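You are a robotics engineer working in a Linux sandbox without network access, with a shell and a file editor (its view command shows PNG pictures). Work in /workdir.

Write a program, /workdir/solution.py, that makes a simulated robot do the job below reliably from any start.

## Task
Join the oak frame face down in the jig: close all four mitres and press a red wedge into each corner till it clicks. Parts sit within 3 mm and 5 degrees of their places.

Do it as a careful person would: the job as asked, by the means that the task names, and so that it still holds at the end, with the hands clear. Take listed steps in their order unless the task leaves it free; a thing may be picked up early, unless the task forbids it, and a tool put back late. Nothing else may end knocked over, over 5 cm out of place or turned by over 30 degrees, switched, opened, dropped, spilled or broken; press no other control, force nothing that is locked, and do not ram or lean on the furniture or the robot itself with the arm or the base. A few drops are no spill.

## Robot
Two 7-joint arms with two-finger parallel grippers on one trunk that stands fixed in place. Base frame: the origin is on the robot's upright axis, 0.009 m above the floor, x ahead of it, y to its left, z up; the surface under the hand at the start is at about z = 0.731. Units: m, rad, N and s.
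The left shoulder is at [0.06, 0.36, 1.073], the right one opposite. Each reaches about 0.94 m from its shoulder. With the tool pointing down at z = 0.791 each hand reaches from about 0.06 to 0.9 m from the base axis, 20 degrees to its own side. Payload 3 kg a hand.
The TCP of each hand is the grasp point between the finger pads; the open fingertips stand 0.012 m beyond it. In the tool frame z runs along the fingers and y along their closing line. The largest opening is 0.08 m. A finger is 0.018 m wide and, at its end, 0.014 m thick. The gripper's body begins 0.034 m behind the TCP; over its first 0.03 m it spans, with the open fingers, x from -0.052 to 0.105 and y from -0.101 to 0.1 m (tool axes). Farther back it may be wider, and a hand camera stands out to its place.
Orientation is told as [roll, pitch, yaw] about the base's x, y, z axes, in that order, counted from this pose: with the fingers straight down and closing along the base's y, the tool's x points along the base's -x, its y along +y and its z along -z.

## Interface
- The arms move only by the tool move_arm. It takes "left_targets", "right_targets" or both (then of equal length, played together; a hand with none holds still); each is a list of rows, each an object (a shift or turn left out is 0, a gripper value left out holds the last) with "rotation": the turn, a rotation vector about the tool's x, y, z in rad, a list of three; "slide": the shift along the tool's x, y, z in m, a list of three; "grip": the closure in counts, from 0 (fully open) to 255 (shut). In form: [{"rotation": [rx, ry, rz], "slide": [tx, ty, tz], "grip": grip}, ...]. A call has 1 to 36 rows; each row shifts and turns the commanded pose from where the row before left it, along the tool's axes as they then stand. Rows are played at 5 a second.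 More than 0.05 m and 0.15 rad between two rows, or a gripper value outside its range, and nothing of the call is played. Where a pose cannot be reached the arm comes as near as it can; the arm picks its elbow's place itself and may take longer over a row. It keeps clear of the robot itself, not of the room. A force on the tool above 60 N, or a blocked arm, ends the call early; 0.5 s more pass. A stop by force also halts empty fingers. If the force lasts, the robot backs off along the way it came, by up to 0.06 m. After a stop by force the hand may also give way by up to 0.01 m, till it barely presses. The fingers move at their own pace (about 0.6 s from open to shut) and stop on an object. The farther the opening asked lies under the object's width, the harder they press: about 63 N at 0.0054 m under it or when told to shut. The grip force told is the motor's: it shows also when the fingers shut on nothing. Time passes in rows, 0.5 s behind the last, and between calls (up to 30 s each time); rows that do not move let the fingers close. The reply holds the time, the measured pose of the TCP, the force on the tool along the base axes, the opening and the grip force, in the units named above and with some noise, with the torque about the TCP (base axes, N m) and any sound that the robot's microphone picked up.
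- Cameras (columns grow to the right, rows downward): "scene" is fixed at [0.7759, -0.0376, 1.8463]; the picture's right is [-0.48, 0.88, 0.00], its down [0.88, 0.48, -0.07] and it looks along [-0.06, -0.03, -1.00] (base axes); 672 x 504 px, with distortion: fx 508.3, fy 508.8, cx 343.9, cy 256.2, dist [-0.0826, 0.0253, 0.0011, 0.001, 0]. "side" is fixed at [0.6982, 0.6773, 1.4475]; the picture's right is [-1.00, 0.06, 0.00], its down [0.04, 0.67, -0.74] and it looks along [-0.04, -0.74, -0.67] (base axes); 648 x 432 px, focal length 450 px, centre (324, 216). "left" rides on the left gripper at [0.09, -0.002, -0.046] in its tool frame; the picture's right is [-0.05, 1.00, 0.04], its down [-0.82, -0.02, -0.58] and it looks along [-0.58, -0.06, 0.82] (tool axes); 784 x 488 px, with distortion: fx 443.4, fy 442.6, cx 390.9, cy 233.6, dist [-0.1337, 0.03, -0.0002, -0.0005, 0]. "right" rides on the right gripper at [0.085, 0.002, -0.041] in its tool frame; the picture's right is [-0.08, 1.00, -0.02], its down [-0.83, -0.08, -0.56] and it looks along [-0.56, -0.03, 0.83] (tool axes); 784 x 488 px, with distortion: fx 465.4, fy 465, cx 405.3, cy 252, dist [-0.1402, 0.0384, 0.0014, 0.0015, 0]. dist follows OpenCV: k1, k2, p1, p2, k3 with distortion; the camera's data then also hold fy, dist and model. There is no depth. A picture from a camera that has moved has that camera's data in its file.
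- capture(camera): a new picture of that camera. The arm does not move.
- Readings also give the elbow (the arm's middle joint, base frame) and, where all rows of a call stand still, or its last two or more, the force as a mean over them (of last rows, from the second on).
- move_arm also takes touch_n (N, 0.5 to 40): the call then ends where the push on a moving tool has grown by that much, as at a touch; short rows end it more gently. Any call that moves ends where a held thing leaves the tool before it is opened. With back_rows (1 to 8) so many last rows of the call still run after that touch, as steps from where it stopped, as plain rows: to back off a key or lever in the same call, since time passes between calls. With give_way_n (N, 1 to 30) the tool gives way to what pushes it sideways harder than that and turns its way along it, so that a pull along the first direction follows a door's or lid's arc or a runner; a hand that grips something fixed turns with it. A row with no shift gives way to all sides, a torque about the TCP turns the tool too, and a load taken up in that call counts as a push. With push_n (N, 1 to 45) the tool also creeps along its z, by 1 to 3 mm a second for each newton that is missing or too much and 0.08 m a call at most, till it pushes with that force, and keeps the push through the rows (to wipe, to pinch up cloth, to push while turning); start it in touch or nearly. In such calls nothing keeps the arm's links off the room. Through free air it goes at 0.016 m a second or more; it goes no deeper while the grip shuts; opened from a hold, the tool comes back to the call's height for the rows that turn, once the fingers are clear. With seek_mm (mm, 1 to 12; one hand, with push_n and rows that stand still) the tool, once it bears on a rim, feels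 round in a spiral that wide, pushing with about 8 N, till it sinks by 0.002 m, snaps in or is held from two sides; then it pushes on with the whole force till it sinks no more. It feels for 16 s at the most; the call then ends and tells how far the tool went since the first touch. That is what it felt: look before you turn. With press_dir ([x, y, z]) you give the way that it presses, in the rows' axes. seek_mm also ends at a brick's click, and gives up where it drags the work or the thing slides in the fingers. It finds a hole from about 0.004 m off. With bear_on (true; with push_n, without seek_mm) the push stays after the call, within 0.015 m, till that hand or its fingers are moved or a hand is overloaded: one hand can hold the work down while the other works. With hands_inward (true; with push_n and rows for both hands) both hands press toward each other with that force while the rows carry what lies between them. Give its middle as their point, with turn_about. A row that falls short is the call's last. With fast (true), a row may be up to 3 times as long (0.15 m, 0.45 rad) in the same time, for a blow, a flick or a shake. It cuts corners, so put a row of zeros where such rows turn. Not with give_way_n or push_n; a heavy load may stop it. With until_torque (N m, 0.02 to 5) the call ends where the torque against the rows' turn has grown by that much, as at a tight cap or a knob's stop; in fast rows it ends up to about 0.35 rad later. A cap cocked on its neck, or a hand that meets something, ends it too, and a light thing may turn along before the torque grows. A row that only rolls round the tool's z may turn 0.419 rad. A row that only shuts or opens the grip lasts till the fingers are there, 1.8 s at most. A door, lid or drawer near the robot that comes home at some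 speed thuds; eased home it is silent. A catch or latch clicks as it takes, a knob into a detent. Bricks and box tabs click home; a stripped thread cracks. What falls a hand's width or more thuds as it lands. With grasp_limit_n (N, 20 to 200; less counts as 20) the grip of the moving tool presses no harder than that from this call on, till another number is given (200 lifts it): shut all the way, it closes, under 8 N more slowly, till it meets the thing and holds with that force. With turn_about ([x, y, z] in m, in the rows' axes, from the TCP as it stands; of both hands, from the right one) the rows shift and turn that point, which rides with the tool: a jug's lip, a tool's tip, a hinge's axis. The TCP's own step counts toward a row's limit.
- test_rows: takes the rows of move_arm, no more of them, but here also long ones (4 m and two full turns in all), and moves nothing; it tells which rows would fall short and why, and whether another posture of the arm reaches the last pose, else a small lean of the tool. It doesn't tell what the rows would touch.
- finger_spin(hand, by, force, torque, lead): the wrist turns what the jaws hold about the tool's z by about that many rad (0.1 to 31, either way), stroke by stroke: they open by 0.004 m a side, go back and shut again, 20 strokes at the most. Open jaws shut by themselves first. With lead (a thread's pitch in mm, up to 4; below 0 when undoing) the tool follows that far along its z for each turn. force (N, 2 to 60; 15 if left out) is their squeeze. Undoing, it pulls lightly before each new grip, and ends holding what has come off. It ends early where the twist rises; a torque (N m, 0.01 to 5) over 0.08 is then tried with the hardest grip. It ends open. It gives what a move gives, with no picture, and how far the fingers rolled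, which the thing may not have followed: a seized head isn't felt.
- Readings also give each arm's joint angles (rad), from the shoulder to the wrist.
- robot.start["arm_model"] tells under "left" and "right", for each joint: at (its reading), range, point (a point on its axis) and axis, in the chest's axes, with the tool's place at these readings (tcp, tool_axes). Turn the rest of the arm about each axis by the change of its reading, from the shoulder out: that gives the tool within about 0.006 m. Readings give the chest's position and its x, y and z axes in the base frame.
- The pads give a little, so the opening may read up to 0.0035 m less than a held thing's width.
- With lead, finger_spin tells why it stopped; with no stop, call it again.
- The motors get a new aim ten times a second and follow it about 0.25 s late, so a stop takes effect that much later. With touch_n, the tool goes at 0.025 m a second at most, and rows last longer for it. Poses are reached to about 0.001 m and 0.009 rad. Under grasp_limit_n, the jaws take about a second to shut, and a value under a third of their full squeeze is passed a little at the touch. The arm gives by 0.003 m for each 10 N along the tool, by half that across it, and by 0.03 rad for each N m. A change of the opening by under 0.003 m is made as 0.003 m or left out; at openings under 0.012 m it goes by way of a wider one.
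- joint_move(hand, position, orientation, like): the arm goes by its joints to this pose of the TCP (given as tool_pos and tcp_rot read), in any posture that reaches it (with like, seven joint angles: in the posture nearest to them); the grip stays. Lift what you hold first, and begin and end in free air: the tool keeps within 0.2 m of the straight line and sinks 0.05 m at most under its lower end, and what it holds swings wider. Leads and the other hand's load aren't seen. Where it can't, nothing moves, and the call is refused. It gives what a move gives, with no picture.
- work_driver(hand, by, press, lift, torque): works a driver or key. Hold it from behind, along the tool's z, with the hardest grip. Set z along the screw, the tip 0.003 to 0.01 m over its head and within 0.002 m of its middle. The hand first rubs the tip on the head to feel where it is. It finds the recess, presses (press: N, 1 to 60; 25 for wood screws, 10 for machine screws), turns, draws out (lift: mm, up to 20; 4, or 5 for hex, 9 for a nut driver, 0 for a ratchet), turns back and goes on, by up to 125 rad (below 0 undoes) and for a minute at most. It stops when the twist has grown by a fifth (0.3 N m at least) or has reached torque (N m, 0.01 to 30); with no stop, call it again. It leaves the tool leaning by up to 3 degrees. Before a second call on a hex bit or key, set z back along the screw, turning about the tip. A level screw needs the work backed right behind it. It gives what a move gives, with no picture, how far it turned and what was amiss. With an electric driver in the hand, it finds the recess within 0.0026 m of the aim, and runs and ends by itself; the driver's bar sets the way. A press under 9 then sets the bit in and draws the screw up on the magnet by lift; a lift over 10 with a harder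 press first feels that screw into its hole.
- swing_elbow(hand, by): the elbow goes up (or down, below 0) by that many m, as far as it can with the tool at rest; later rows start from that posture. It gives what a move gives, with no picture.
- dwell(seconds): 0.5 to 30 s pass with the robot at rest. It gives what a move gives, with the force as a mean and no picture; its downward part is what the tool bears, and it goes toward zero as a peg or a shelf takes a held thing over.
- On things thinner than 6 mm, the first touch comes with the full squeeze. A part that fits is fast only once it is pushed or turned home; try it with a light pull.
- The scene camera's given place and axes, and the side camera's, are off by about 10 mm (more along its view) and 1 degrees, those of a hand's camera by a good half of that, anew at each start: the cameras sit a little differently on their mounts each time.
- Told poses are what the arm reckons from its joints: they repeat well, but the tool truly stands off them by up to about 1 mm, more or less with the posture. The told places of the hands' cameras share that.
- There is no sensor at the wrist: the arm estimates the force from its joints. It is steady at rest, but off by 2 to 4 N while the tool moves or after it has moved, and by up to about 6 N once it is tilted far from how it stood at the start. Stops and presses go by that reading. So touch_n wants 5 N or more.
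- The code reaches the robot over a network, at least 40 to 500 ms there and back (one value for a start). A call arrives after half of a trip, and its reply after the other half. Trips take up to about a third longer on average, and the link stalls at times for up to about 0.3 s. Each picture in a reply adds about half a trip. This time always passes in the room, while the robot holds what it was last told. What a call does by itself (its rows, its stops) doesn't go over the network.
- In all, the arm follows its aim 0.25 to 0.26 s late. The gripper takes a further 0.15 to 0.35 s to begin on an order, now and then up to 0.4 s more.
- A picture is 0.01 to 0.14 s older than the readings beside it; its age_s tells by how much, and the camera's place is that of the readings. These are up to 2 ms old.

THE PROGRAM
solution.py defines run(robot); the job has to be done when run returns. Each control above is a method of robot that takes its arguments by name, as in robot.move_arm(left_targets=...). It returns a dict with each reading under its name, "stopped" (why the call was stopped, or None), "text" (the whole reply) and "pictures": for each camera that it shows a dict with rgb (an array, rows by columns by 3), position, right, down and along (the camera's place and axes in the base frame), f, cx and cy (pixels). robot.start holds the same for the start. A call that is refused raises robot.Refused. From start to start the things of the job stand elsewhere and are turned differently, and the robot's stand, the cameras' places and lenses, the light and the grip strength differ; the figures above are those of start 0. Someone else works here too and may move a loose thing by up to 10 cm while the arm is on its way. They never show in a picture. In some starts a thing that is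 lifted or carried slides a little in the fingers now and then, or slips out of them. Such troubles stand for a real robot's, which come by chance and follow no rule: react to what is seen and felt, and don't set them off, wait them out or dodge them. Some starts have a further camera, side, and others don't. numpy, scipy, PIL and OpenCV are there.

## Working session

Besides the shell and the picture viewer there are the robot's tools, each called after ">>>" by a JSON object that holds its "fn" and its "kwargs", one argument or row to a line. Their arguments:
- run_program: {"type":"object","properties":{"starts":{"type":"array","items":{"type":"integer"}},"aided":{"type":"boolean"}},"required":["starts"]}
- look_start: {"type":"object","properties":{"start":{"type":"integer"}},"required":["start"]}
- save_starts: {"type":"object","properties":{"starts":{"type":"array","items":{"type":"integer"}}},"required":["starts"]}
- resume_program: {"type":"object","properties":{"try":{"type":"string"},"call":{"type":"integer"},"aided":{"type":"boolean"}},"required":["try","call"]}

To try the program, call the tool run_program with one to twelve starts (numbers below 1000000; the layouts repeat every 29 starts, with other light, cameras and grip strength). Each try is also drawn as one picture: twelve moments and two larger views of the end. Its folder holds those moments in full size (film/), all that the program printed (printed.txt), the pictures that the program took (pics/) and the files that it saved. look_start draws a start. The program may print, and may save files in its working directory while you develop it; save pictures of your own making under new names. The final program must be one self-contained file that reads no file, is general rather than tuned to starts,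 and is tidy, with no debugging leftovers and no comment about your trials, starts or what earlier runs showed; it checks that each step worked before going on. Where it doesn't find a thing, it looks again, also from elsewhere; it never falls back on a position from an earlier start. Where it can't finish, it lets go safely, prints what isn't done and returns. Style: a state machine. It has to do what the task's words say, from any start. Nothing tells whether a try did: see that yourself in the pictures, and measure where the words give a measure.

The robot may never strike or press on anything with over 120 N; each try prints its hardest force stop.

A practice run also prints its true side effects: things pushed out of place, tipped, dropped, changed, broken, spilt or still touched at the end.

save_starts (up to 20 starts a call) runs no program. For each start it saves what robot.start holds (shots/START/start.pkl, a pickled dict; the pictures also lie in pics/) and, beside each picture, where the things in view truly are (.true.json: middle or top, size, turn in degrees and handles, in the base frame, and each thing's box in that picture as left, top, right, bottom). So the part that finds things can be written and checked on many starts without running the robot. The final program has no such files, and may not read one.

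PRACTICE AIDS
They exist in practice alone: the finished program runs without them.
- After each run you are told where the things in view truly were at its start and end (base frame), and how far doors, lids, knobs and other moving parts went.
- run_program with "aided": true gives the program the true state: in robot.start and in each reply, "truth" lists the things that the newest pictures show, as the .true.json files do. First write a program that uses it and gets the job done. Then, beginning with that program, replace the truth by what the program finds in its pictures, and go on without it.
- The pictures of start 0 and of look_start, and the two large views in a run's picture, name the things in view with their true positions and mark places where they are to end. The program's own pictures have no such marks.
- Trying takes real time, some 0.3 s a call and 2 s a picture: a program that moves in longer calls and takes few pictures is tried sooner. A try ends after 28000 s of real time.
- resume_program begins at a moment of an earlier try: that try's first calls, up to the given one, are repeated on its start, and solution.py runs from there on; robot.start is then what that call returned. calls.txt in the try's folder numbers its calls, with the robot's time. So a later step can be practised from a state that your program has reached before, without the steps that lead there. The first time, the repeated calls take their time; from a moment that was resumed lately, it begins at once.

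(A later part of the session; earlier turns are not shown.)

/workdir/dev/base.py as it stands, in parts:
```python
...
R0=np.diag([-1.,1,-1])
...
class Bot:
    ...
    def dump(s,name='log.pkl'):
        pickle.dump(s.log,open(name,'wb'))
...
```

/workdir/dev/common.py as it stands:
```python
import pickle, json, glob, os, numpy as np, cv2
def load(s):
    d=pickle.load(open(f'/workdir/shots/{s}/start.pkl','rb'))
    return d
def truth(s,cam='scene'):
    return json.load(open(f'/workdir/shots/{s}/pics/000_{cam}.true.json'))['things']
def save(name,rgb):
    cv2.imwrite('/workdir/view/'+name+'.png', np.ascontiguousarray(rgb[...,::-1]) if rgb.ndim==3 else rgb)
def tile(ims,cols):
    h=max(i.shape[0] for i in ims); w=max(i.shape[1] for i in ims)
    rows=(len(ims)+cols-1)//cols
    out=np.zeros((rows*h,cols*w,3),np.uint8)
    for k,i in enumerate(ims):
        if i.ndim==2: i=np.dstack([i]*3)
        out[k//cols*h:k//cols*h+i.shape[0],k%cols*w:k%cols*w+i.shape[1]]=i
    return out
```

View /workdir/view/a.png

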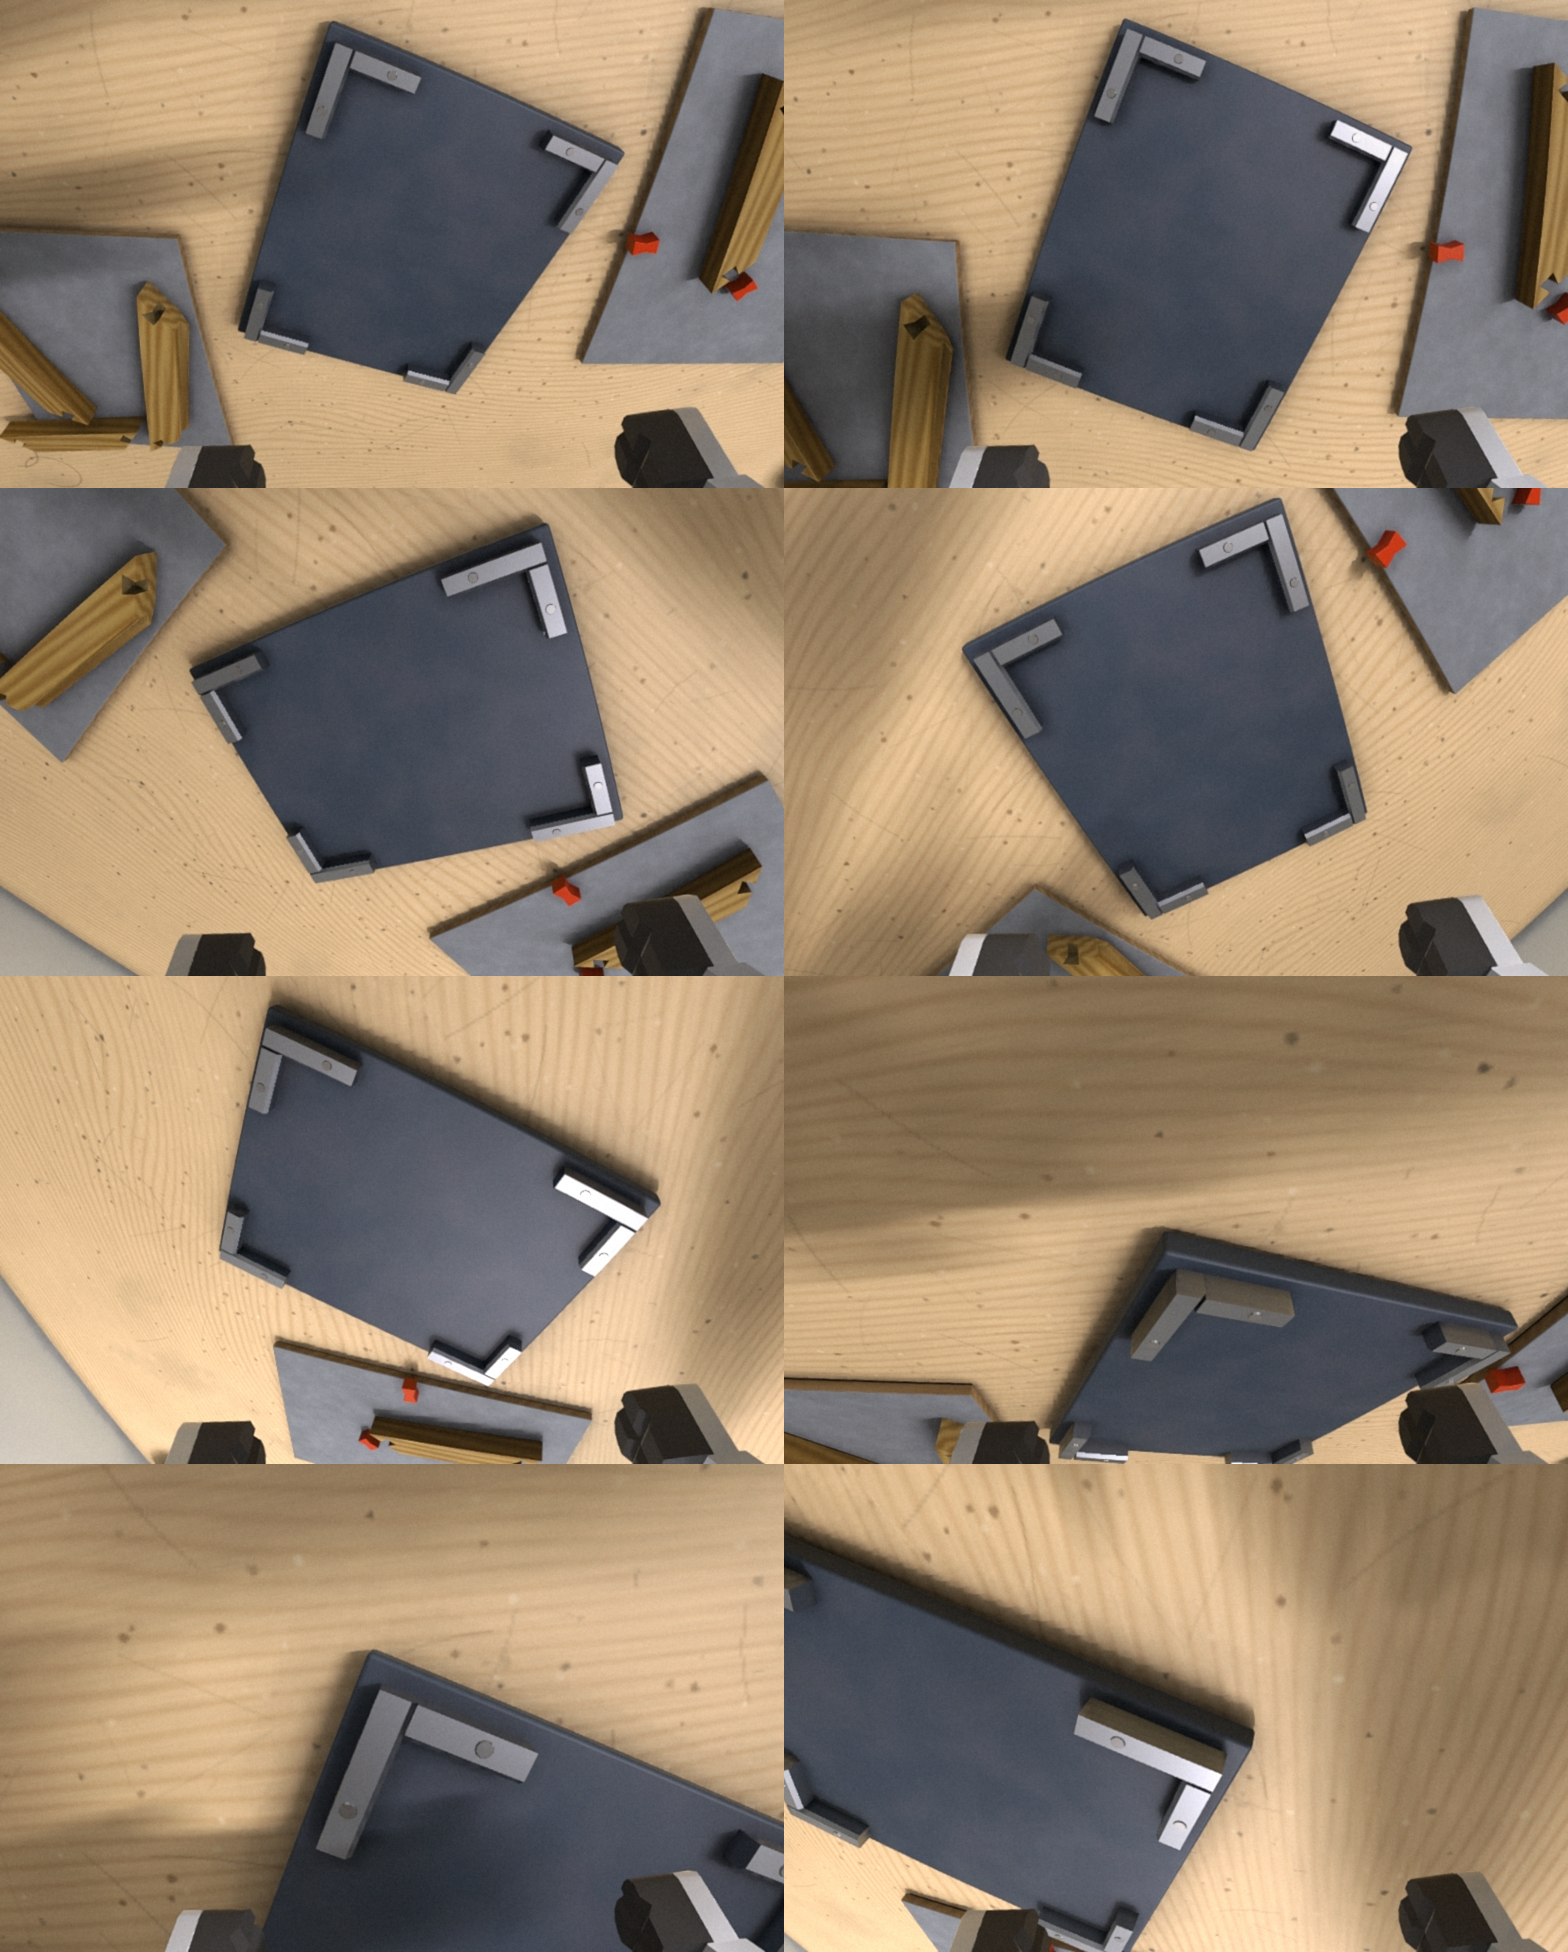

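View /workdir/view/b.png

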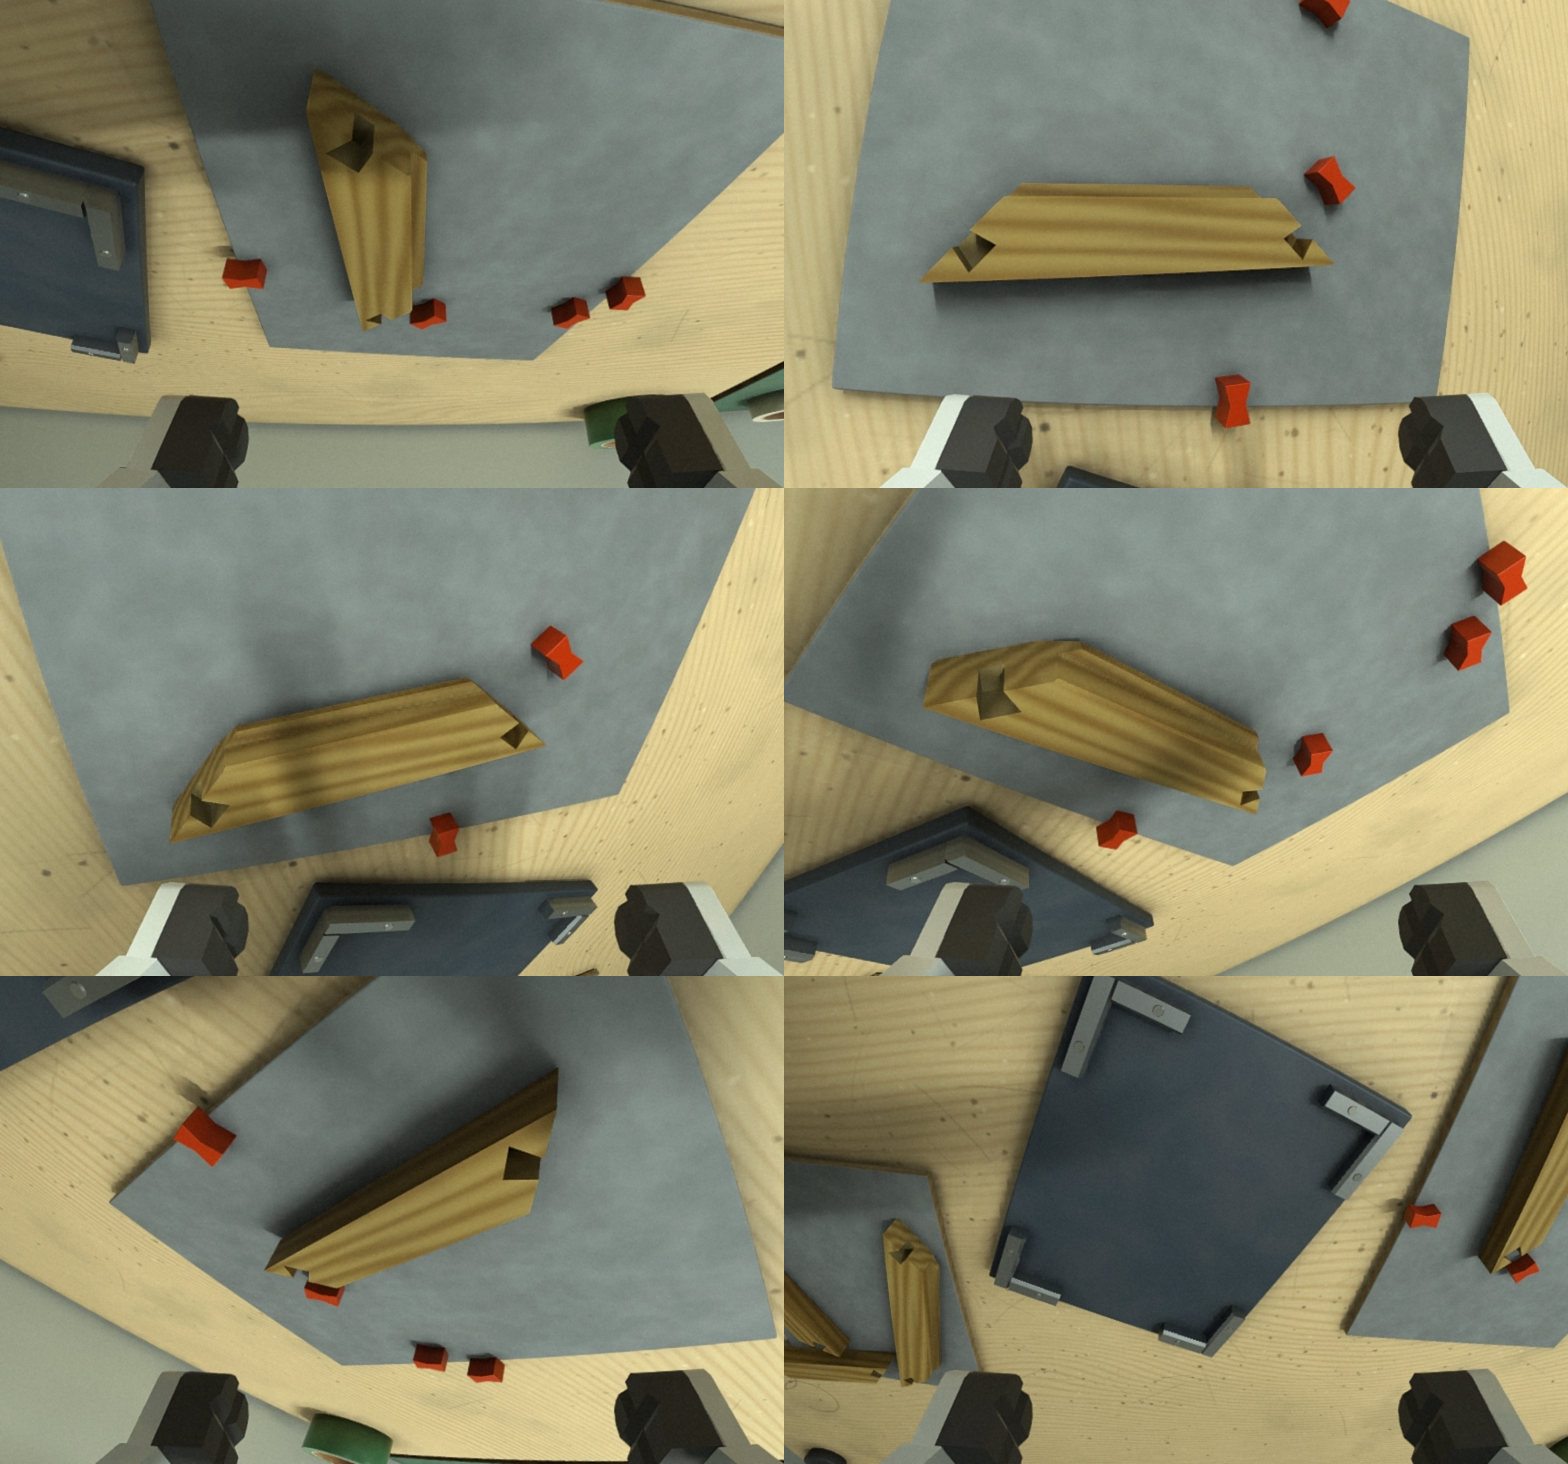

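View /workdir/view/c.png

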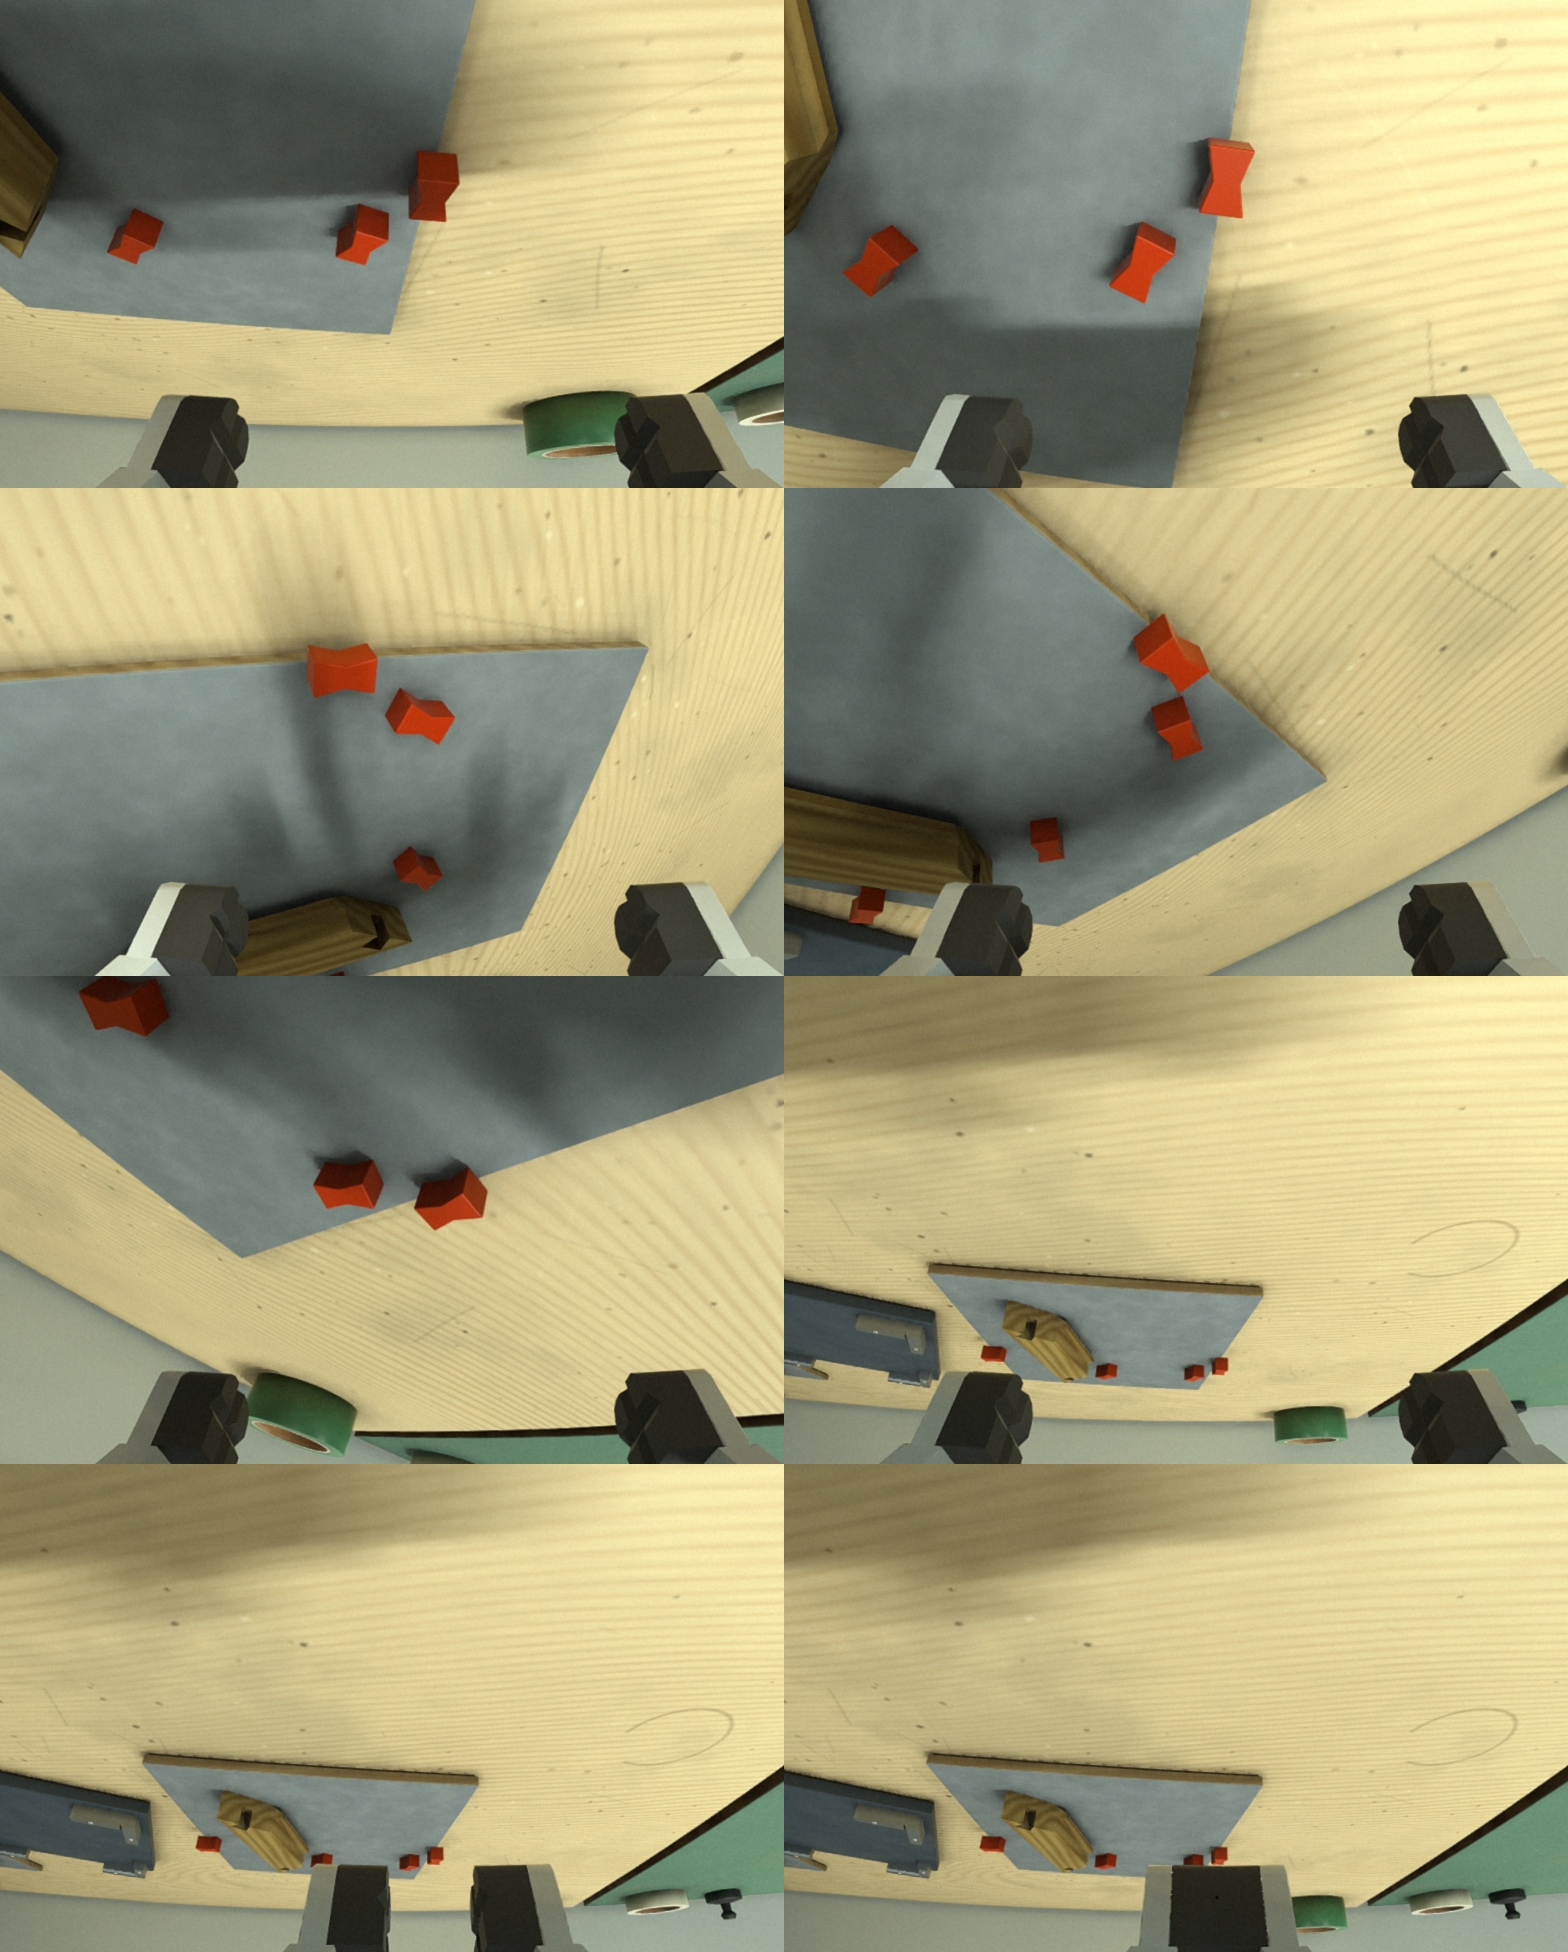

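```bash
cd /workdir/dev && cat > vis0.py <<'EOF'
from common import *
from scipy.spatial.transform import Rotation as Rot
from scipy.optimize import least_squares
def Rv(v): return Rot.from_rotvec(v).as_matrix()
def Rz(a): return Rv([0,0,a])
class View:
    def __init__(s,p,fix=np.zeros(6)):
        s.rgb=p['rgb']; s.p0=np.array(p['position'],float)
        s.R0=Rot.from_matrix(np.column_stack([p['right'],p['down'],p['along']])).as_matrix()
        s.f=np.array([p['f'],p.get('fy',p['f'])]); s.c=np.array([p['cx'],p['cy']]); s.dist=np.array(p.get('dist',np.zeros(5)),float)
        s.set(fix)
    def set(s,fix):
        s.p=s.p0+s.R0@fix[:3]; s.R=s.R0@Rv(fix[3:6])
    def distort(s,x,y):
        k1,k2,p1,p2,k3=s.dist; r=np.minimum(x*x+y*y,2.5); g=1+r*(k1+r*(k2+r*k3))
        return x*g+2*p1*x*y+p2*(r+2*x*x), y*g+p1*(r+2*y*y)+2*p2*x*y
    def project(s,P):
        q=(np.asarray(P)-s.p)@s.R; z=np.maximum(q[...,2],1e-3)
        return np.stack(s.distort(q[...,0]/z,q[...,1]/z),-1)*s.f+s.c
    def local(s,uv):
        t=(np.asarray(uv,float)-s.c)/s.f; q=t.copy()
        for _ in range(25): q+=t-np.stack(s.distort(q[...,0],q[...,1]),-1)
        return np.concatenate([q,np.ones(q.shape[:-1]+(1,))],-1)
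    def hit(s,uv,z):
        d=s.local(uv)@s.R.T
        return s.p+d*((z-s.p[2])/d[...,2:])
    def rect(s,z,o,res,n,yaw=0,img=None):
        i,j=np.mgrid[:n[0],:n[1]]
        P=np.stack([(i-(n[0]-1)/2)*res,(j-(n[1]-1)/2)*res,0*i],-1)@Rz(yaw).T+[o[0],o[1],z]
        uv=s.project(P).astype(np.float32)
        return cv2.remap(s.rgb if img is None else img,uv[...,0],uv[...,1],cv2.INTER_CUBIC),uv
def matches(views,z,o,search,res=.0007,n=(700,700),half=14):
    ims=[]
    for v in views:
        im,uv=v.rect(z,o,res,n)
        h,w=v.rgb.shape[:2]
        ok=(uv[...,0]>2)&(uv[...,0]<w-3)&(uv[...,1]>2)&(uv[...,1]<h*.78)
        f=im.astype(np.float32)+8
        ok&=cv2.blur(f[...,0]/f[...,2],(5,5))>1.2
        g=np.log(f.sum(-1))
        g=cv2.GaussianBlur(g,(0,0),1.0)-cv2.GaussianBlur(g,(0,0),4)
        ok=cv2.erode(ok.astype(np.uint8),np.ones((2*half+9,)*2,np.uint8))
        m=half+search+1; ok[:m]=0;ok[-m:]=0;ok[:,:m]=0;ok[:,-m:]=0
        ims.append((g,ok,uv))
    out=[]
    for a in range(len(views)):
        for b in range(a+1,len(views)):
            ga,oka,uva=ims[a]; gb,okb,uvb=ims[b]
            pts=cv2.goodFeaturesToTrack(ga,60,.01,14,mask=oka&okb,blockSize=5)
            if pts is None: continue
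            for x,y in pts[:,0].astype(int):
                r=cv2.matchTemplate(gb[y-half-search:y+half+search+1,x-half-search:x+half+search+1],ga[y-half:y+half+1,x-half:x+half+1],cv2.TM_CCOEFF_NORMED)
                _,m,_,(j,i)=cv2.minMaxLoc(r)
                if m<.75 or min(i,j)<1 or max(i,j)>=2*search: continue
                q=r[i-1:i+2,j-1:j+2].astype(float)
                gr=np.array([q[1,2]-q[1,0],q[2,1]-q[0,1]])/2
                hxy=(q[2,2]+q[0,0]-q[0,2]-q[2,0])/4
                H=np.array([[q[1,2]+q[1,0]-2*q[1,1],hxy],[hxy,q[2,1]+q[0,1]-2*q[1,1]]])
                if np.linalg.eigvalsh(-H)[0]<.02: continue
                d=np.linalg.solve(-H,gr)
                if abs(d).max()>1: continue
                X=(x+j-search+d[0],y+i-search+d[1])
                ub=[cv2.getRectSubPix(np.ascontiguousarray(uvb[int(X[1])-2:int(X[1])+4,int(X[0])-2:int(X[0])+4,k]),(1,1),(X[0]-int(X[0])+2,X[1]-int(X[1])+2))[0,0] for k in (0,1)]
                out.append((a,b,*uva[y,x],*ub))
    return np.array(out)
def calib(views,z,o,verbose=True):
    x=np.r_[np.zeros(6),z]
    for search,sc in ((30,.002),(5,.0004)):
        M=matches(views,x[6],o,search)
        A=M[:,0].astype(int);B=M[:,1].astype(int)
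        la=views[0].local(M[:,2:4]); lb=views[0].local(M[:,4:6])
        P0=np.array([v.p0 for v in views]); R0=np.array([v.R0 for v in views])
        def res(x):
            P=P0+R0@x[:3]; R=R0@Rv(x[3:6])
            def hit(I,l):
                d=np.einsum('nij,nj->ni',R[I],l); return P[I,:2]+d[:,:2]*((x[6]-P[I,2])/d[:,2])[:,None]
            return (hit(A,la)-hit(B,lb)).ravel()
        r=least_squares(res,x,loss='cauchy',f_scale=sc,x_scale=.01); x=r.x
        for v in views: v.set(x)
        e=res(x).reshape(-1,2)
        if verbose: print(len(M),np.round(x*1000,2),'med',np.median(np.linalg.norm(e,axis=1))*1000)
    if verbose:
        for a in range(len(views)):
            print(a,' '.join('%5.2f,%5.2f'%tuple(np.median(e[(A==a)&(B==b)],0)*1000) if ((A==a)&(B==b)).sum()>5 else '     -     ' for b in range(len(views))))
    return x,M
if __name__=='__main__':
    L=pickle.load(open('../runs/003_start0/log.pkl','rb'))
    V=[View(d['pictures'][d['cam']]) for d in L]
    xr,_=calib(V[:8],.74,(.7,-.06))
    xl,_=calib(V[8:13],.74,(.7,-.06))
    xl2,_=calib(V[13:23],.74,(.78,.25))
    pickle.dump((xr,xl,xl2),open('cal0.pkl','wb'))
EOF
time python3 vis0.py
```

```text
528 [ -3.4   -2.52  -8.03  -9.47   1.2    2.54 731.73] med 0.25807494947666076
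706 [ -3.4   -2.67  -8.14  -9.98   1.17   2.74 731.73] med 0.2136733149733711
0      -       0.11, 0.11  0.14,-0.09  0.20, 0.23 -0.01, 0.13  0.06, 0.01  0.08, 0.21  0.19, 0.07
1      -           -      -0.00,-0.08  0.08, 0.16 -0.16, 0.13 -0.09,-0.17 -0.08, 0.14 -0.02,-0.01
2      -           -           -       0.07, 0.29 -0.11, 0.03 -0.10, 0.04 -0.07, 0.10 -0.00, 0.04
3      -           -           -           -      -0.16, 0.13 -0.17,-0.14 -0.16,-0.00 -0.07,-0.15
4      -           -           -           -           -      -0.01,-0.10  0.02,-0.03  0.16,-0.15
5      -           -           -           -           -           -       0.04, 0.13  0.06, 0.13
6      -           -           -           -           -           -           -       0.03,-0.05
7      -           -           -           -           -           -           -           -     
333 [-6.4000e-01  1.1600e+00  2.3940e+01 -2.1300e+00  1.0730e+01 -1.0970e+01
  7.3061e+02] med 0.31263205277510214
357 [-4.8000e-01  1.1600e+00  2.0560e+01 -2.3700e+00  9.9800e+00 -9.2200e+00
  7.3063e+02] med 0.2831498147308549
0      -       0.15, 0.06  0.01,-0.22  0.19, 0.05 -0.14,-0.16
1      -           -      -0.18,-0.33  0.04, 0.04 -0.18,-0.09
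2      -           -           -       0.26, 0.15 -0.12, 0.11
3      -           -           -           -      -0.48,-0.17
4      -           -           -           -           -     
532 [-1.0000e-01  1.4300e+00  9.9500e+00 -1.7800e+00  8.5600e+00 -4.3300e+00
  7.3097e+02] med 0.412298258422534
541 [-1.0000e-02  1.4600e+00  9.9100e+00 -1.7600e+00  8.3200e+00 -4.1600e+00
  7.3094e+02] med 0.36534479118665814
0      -           -      -0.05, 0.16      -      -0.07, 0.39 -0.16, 0.22      -           -      -0.11, 0.36  0.02, 0.48
1      -           -       0.14,-0.07 -0.38,-0.33  0.00, 0.38 -0.33, 0.02      -      -0.49,-0.06 -0.47, 0.03 -0.26, 0.03
2      -           -           -      -0.30,-0.23 -0.07, 0.33 -0.32, 0.02      -      -0.55,-0.05      -           -     
3      -           -           -           -       0.15, 0.58  0.09, 0.30      -       0.04, 0.15  0.12, 0.30  0.26, 0.38
4      -           -           -           -           -      -0.21,-0.28      -      -0.29,-0.48      -           -     
5      -           -           -           -           -           -       0.51, 0.46  0.05,-0.12  0.04, 0.11  0.20, 0.19
6      -           -           -           -           -           -           -           -      -0.46,-0.25 -0.37,-0.19
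7      -           -           -           -           -           -           -           -      -0.02, 0.20  0.15, 0.25
8      -           -           -           -           -           -           -           -           -       0.16, 0.10
9      -           -           -           -           -           -           -           -           -           -     
real	0m3.728s
user	0m3.611s
sys	0m0.533s
```

>>> {"fn": "save_starts", "kwargs": {
  "starts": [29,32,35,37,58,61,64,66,1000,1001,1002,1003,1004,1005,500000,500001,500002,999990,999991,999992]
}}

```text
shots/29: start.pkl, pics/000_scene.true.json, pics/000_right.true.json, pics/000_left.true.json, pics/000_side.true.json
shots/32: start.pkl, pics/000_scene.true.json, pics/000_right.true.json, pics/000_left.true.json, pics/000_side.true.json
shots/35: start.pkl, pics/000_scene.true.json, pics/000_right.true.json, pics/000_left.true.json, pics/000_side.true.json
shots/37: start.pkl, pics/000_scene.true.json, pics/000_right.true.json, pics/000_left.true.json, pics/000_side.true.json
shots/58: start.pkl, pics/000_scene.true.json, pics/000_right.true.json, pics/000_left.true.json, pics/000_side.true.json
shots/61: start.pkl, pics/000_scene.true.json, pics/000_right.true.json, pics/000_left.true.json, pics/000_side.true.json
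shots/64: start.pkl, pics/000_scene.true.json, pics/000_right.true.json, pics/000_left.true.json, pics/000_side.true.json
shots/66: start.pkl, pics/000_scene.true.json, pics/000_right.true.json, pics/000_left.true.json, pics/000_side.true.json
shots/1000: start.pkl, pics/000_scene.true.json, pics/000_right.true.json, pics/000_left.true.json, pics/000_side.true.json
shots/1001: start.pkl, pics/000_scene.true.json, pics/000_right.true.json, pics/000_left.true.json, pics/000_side.true.json
shots/1002: start.pkl, pics/000_scene.true.json, pics/000_right.true.json, pics/000_left.true.json, pics/000_side.true.json
shots/1003: start.pkl, pics/000_scene.true.json, pics/000_right.true.json, pics/000_left.true.json, pics/000_side.true.json
shots/1004: start.pkl, pics/000_scene.true.json, pics/000_right.true.json, pics/000_left.true.json, pics/000_side.true.json
shots/1005: start.pkl, pics/000_scene.true.json, pics/000_right.true.json, pics/000_left.true.json, pics/000_side.true.json
shots/500000: start.pkl, pics/000_scene.true.json, pics/000_right.true.json, pics/000_left.true.json, pics/000_side.true.json
shots/500001: start.pkl, pics/000_scene.true.json, pics/000_right.true.json, pics/000_left.true.json, pics/000_side.true.json
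shots/500002: start.pkl, pics/000_scene.true.json, pics/000_right.true.json, pics/000_left.true.json, pics/000_side.true.json
shots/999990: start.pkl, pics/000_scene.true.json, pics/000_right.true.json, pics/000_left.true.json, pics/000_side.true.json
shots/999991: start.pkl, pics/000_scene.true.json, pics/000_right.true.json, pics/000_left.true.json, pics/000_side.true.json
shots/999992: start.pkl, pics/000_scene.true.json, pics/000_right.true.json, pics/000_left.true.json, pics/000_side.true.json
```

```bash
cd /workdir/dev && python3 -c "
from vis0 import *
R0=np.diag([-1.,1,-1])
for s in (0,29,58,3,32,61,6,35,64,8,37,66,1000,14,500000,999990):
    d=load(s)
    T=truth(s)
    j=[t for t in T if 'jig' in t['name']][0]
    print('==',s,s%29,len(T),len(d['pictures']),j['centre'],j['size'],j['yaw'],j['foot_top_z'],d['left_tool_pos'])
    print('    S',' '.join('(%.3f %.3f %d %d)'%(t['centre'][0],t['centre'][1],t['yaw'],t['tilt']) for t in T if 'oak' in t['name']),'W',' '.join('(%.3f %.3f %d %d)'%(t['centre'][0],t['centre'][1],t['yaw'],t['tilt']) for t in T if 'wedge' in t['name']))
for s in list(range(12))+[29,58,32,61]:
    d=load(s)
    for h in ('left','right'):
        p=d['pictures'][h]; R=Rot.from_euler('xyz',d[h+'_tcp_rot']).as_matrix()@R0
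        v=View(p)
        print(s,h,np.round(R.T@(p['position']-d[h+'_tool_pos']),4),np.round(R.T@p['along'],2),np.round(R.T@p['right'],2),p['f'],p['cx'],p['cy'],np.round(v.project(d[h+'_tool_pos']+R@[0,0,.012])))
print([s for s in os.listdir('../shots') if len(load(s)['pictures'])<4])
save('a',tile([cv2.resize(load(s)['pictures'][h]['rgb'],None,fx=.6,fy=.6,interpolation=cv2.INTER_AREA) for s in range(1,13) for h in ('left','right')],4))
"
```

```text
== 0 0 11 4 [0.735, -0.061, 0.744] [0.246, 0.198, 0.025] 152.0 [0.731, 0.756] [0.5031, 0.2165, 1.0156]
    S (0.793 -0.421 -169 0) (0.705 0.183 0 0) (0.845 -0.284 -21 0) (0.923 -0.418 -89 0) W (0.794 0.203 85 0) (0.770 0.314 126 0) (0.743 0.107 45 0) (0.795 0.290 104 0)
== 29 0 11 4 [0.735, -0.062, 0.744] [0.246, 0.198, 0.025] 152.0 [0.731, 0.756] [0.5478, 0.2232, 1.0548]
    S (0.792 -0.421 -169 0) (0.705 0.183 0 0) (0.845 -0.284 -21 0) (0.923 -0.418 -89 0) W (0.794 0.203 85 0) (0.770 0.314 126 0) (0.743 0.107 45 0) (0.795 0.290 104 0)
== 58 0 10 4 [0.735, -0.061, 0.744] [0.246, 0.198, 0.025] 152.0 [0.731, 0.756] [0.6074, 0.2669, 1.0742]
    S (0.793 -0.421 -169 0) (0.705 0.183 0 0) (0.845 -0.284 -21 0) (0.923 -0.418 -89 0) W (0.794 0.203 85 0) (0.770 0.314 126 0) (0.743 0.107 45 0) (0.795 0.290 104 0)
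== 3 3 11 4 [0.684, 0.013, 0.754] [0.281, 0.227, 0.028] 81.0 [0.74, 0.768] [0.5895, 0.1304, 1.0303]
    S (0.748 0.319 172 0) (0.817 -0.243 0 0) (0.742 0.263 -16 0) (0.851 -0.321 173 0) W (0.713 -0.372 -138 0) (0.686 -0.269 140 0) (0.664 -0.168 119 0) (0.812 -0.397 3 90)
== 32 3 11 4 [0.684, 0.013, 0.754] [0.281, 0.227, 0.028] 81.0 [0.74, 0.768] [0.5952, 0.1007, 1.0636]
    S (0.748 0.319 172 0) (0.817 -0.243 0 0) (0.742 0.263 -16 0) (0.851 -0.321 173 0) W (0.713 -0.372 -138 0) (0.686 -0.269 140 0) (0.664 -0.168 119 0) (0.810 -0.397 6 90)
== 61 3 11 4 [0.684, 0.013, 0.754] [0.281, 0.227, 0.028] 81.0 [0.74, 0.768] [0.6053, 0.1094, 1.0612]
    S (0.748 0.318 172 0) (0.817 -0.243 0 0) (0.743 0.262 -16 0) (0.851 -0.322 173 0) W (0.713 -0.372 -138 0) (0.686 -0.269 140 0) (0.664 -0.168 119 0) (0.811 -0.399 19 90)
== 6 6 11 4 [0.587, -0.147, 0.756] [0.258, 0.208, 0.026] 76.0 [0.743, 0.769] [0.5344, 0.189, 0.9883]
    S (0.738 0.170 158 0) (0.647 0.067 175 0) (0.586 -0.345 -6 0) (0.708 0.121 -13 0) W (0.692 -0.005 -132 0) (0.620 0.205 -31 0) (0.548 0.057 75 0) (0.540 -0.554 -6 90)
== 35 6 11 4 [0.587, -0.147, 0.756] [0.258, 0.208, 0.026] 76.0 [0.743, 0.769] [0.5926, 0.1981, 1.0341]
    S (0.738 0.171 158 0) (0.647 0.067 175 0) (0.586 -0.345 -6 0) (0.708 0.121 -13 0) W (0.692 -0.004 -132 0) (0.620 0.205 -31 0) (0.548 0.057 75 0) (0.538 -0.553 -13 90)
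== 64 6 11 4 [0.587, -0.147, 0.756] [0.258, 0.208, 0.026] 76.0 [0.743, 0.769] [0.548, 0.1901, 1.0313]
    S (0.738 0.171 158 0) (0.647 0.067 175 0) (0.586 -0.345 -6 0) (0.708 0.121 -13 0) W (0.692 -0.004 -132 0) (0.620 0.205 -31 0) (0.548 0.057 75 0) (0.540 -0.553 -13 90)
== 8 8 11 4 [0.755, -0.104, 0.758] [0.255, 0.206, 0.025] -82.0 [0.746, 0.771] [0.4572, 0.2345, 1.0389]
    S (0.776 -0.406 -158 0) (0.745 0.154 12 0) (0.743 0.083 10 0) (0.724 0.221 31 0) W (0.837 -0.258 -76 0) (0.849 0.208 -139 0) (0.833 -0.481 49 59) (0.772 0.284 -155 0)
== 37 8 11 4 [0.755, -0.104, 0.758] [0.255, 0.206, 0.025] -82.0 [0.746, 0.771] [0.4841, 0.3221, 1.0047]
    S (0.776 -0.406 -158 0) (0.745 0.154 12 0) (0.743 0.083 10 0) (0.724 0.221 31 0) W (0.837 -0.259 -76 0) (0.849 0.207 -139 0) (0.832 -0.483 48 59) (0.772 0.284 -155 0)
== 66 8 11 4 [0.755, -0.104, 0.758] [0.255, 0.206, 0.025] -82.0 [0.746, 0.771] [0.5997, 0.3447, 1.0783]
    S (0.776 -0.406 -158 0) (0.745 0.154 12 0) (0.743 0.083 10 0) (0.724 0.221 31 0) W (0.837 -0.258 -76 0) (0.849 0.208 -139 0) (0.833 -0.488 23 90) (0.772 0.284 -155 0)
== 1000 14 11 4 [0.672, -0.071, 0.762] [0.268, 0.216, 0.027] -76.0 [0.749, 0.776] [0.6345, 0.0012, 1.0463]
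    S (0.654 0.277 -62 0) (0.810 -0.281 33 0) (0.555 0.111 -165 0) (0.755 -0.439 -10 0) W (0.623 -0.430 74 0) (0.698 -0.342 -3 0) (0.705 -0.479 -84 0) (0.645 -0.475 -55 0)
== 14 14 11 4 [0.672, -0.071, 0.762] [0.268, 0.216, 0.027] -76.0 [0.749, 0.776] [0.6046, -0.0362, 1.0843]
    S (0.654 0.277 -62 0) (0.810 -0.281 33 0) (0.555 0.111 -165 0) (0.755 -0.439 -10 0) W (0.623 -0.430 74 0) (0.698 -0.342 -3 0) (0.705 -0.479 -84 0) (0.645 -0.475 -55 0)
== 500000 11 11 4 [0.73, -0.045, 0.743] [0.262, 0.211, 0.026] -73.0 [0.73, 0.756] [0.5263, 0.2892, 1.0414]
    S (0.676 0.323 -97 0) (0.851 -0.246 -13 0) (0.827 -0.333 -168 0) (0.764 0.205 -179 0) W (0.613 0.312 -116 0) (0.618 0.233 111 0) (0.643 0.124 -152 0) (0.706 0.131 158 0)
== 999990 12 10 4 [0.652, -0.022, 0.756] [0.254, 0.205, 0.025] -91.0 [0.743, 0.768] [0.4058, 0.0606, 1.0648]
    S (0.674 0.326 78 0) (0.773 -0.229 174 0) (0.538 0.186 46 0) (0.790 -0.345 143 0) W (0.772 -0.187 52 0) (0.658 -0.219 86 0) (0.696 -0.294 141 0) (0.667 -0.407 -59 0)
0 left [ 0.0893 -0.0024 -0.0456] [-0.58 -0.06  0.82] [-0.05  1.    0.04] 443.4 390.9 233.6 [431. 408.]
0 right [ 0.0843  0.0024 -0.0403] [-0.56 -0.03  0.83] [-0.08  1.   -0.02] 465.4 405.3 252.0 [422. 457.]
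1 left [ 0.0911  0.0021 -0.047 ] [-0.6  -0.03  0.8 ] [-0.03  1.    0.01] 446.9 398.4 252.0 [405. 415.]
1 right [ 0.0939 -0.0044 -0.0463] [-0.54  0.04  0.84] [-0.05  1.   -0.07] 413.1 391.1 248.8 [409. 436.]
2 left [ 0.0865 -0.0011 -0.044 ] [-0.62 -0.03  0.78] [-0.05  1.   -0.  ] 447.9 370.9 256.8 [395. 404.]
2 right [ 0.0911 -0.0033 -0.0456] [-0.58 -0.07  0.81] [-0.12  0.99 -0.  ] 524.4 388.2 243.4 [461. 445.]
3 left [ 0.0878 -0.0033 -0.0409] [-0.63 -0.    0.78] [-0.07  1.   -0.05] 487.5 372.0 248.5 [405. 423.]
3 right [ 0.0834  0.0069 -0.0415] [-0.62  0.04  0.78] [ 0.02  1.   -0.04] 481.4 395.2 239.4 [340. 401.]
4 left [ 0.0818 -0.004  -0.0426] [-0.62 -0.04  0.78] [-0.03  1.    0.03] 456.9 388.0 243.3 [428. 386.]
4 right [ 0.0867  0.0068 -0.0411] [-0.5   0.06  0.87] [-0.04  0.99 -0.09] 505.3 385.2 245.3 [343. 511.]
5 left [ 0.0899  0.0016 -0.0436] [-0.53 -0.03  0.85] [-0.01  1.    0.03] 445.4 368.5 249.9 [374. 459.]
5 right [ 0.088   0.0043 -0.0406] [-0.5   0.01  0.86] [0.02 1.   0.  ] 513.7 395.0 241.7 [363. 508.]
6 left [ 0.0847  0.0009 -0.0411] [-0.53  0.03  0.85] [0.08 1.   0.01] 460.9 395.5 252.4 [361. 469.]
6 right [ 0.0871 -0.0024 -0.041 ] [-0.57 -0.05  0.82] [-0.11  0.99 -0.01] 479.7 396.2 240.6 [451. 441.]
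7 left [ 0.0868  0.0021 -0.0448] [-0.62 -0.06  0.78] [0.01 1.   0.09] 463.3 390.3 250.5 [399. 404.]
7 right [ 0.0843  0.0052 -0.0406] [-0.52  0.03  0.86] [-0.06  1.   -0.07] 481.1 405.9 238.6 [387. 478.]
8 left [ 0.0877 -0.0053 -0.0442] [-0.62 -0.    0.78] [-0.03  1.   -0.02] 440.4 403.5 248.4 [433. 394.]
8 right [ 0.092   0.0073 -0.0411] [-0.54  0.04  0.84] [0.08 1.   0.  ] 459.3 392.6 233.1 [323. 458.]
9 left [ 0.085  -0.0043 -0.0416] [-0.55  0.04  0.84] [ 0.02  1.   -0.03] 510.2 399.4 236.1 [405. 462.]
9 right [ 0.0923  0.0012 -0.0439] [-0.59  0.04  0.81] [ 0.06  1.   -0.01] 498.8 399.8 252.3 [364. 455.]
10 left [ 0.0871  0.0057 -0.0409] [-0.56  0.02  0.83] [-0.06  1.   -0.06] 496.3 401.2 255.1 [382. 474.]
10 right [ 0.0883  0.0055 -0.0423] [-0.5  -0.04  0.86] [-0.03  1.    0.03] 432.2 393.1 236.9 [387. 456.]
11 left [ 0.0845  0.0007 -0.0416] [-0.6  -0.04  0.8 ] [-0.02  1.    0.04] 461.5 381.1 244.7 [397. 413.]
11 right [ 0.0871  0.0001 -0.0458] [-0.56 -0.02  0.83] [-0.02  1.    0.01] 490.4 395.0 244.7 [405. 442.]
29 left [ 0.0875 -0.0054 -0.0443] [-0.58  0.05  0.81] [0.09 1.   0.  ] 432.3 378.4 233.6 [370. 402.]
29 right [ 0.0871  0.0022 -0.0423] [-0.53  0.01  0.85] [0.09 1.   0.05] 512.7 397.6 246.1 [358. 483.]
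58 left [ 0.092  -0.003  -0.0455] [-0.5  -0.06  0.86] [-0.05  1.    0.04] 469.3 394.0 232.5 [439. 469.]
58 right [ 0.086  -0.     -0.0458] [-0.51  0.03  0.86] [0.09 1.   0.01] 449.9 371.8 236.1 [339. 439.]
32 left [ 0.085  -0.0062 -0.041 ] [-0.5  -0.07  0.86] [0.04 0.99 0.1 ] 445.2 396.1 252.8 [435. 484.]
32 right [ 0.0878 -0.0044 -0.0461] [-0.6  -0.06  0.8 ] [-0.1  1.  -0. ] 475.6 389.4 234.0 [449. 395.]
61 left [ 0.0922  0.0033 -0.0474] [-0.49 -0.07  0.87] [-0.06  1.    0.04] 475.5 397.9 250.3 [420. 491.]
61 right [ 0.0915 -0.0021 -0.0425] [-0.53 -0.05  0.85] [-0.11  0.99 -0.01] 516.0 368.5 237.3 [432. 487.]
[]
```

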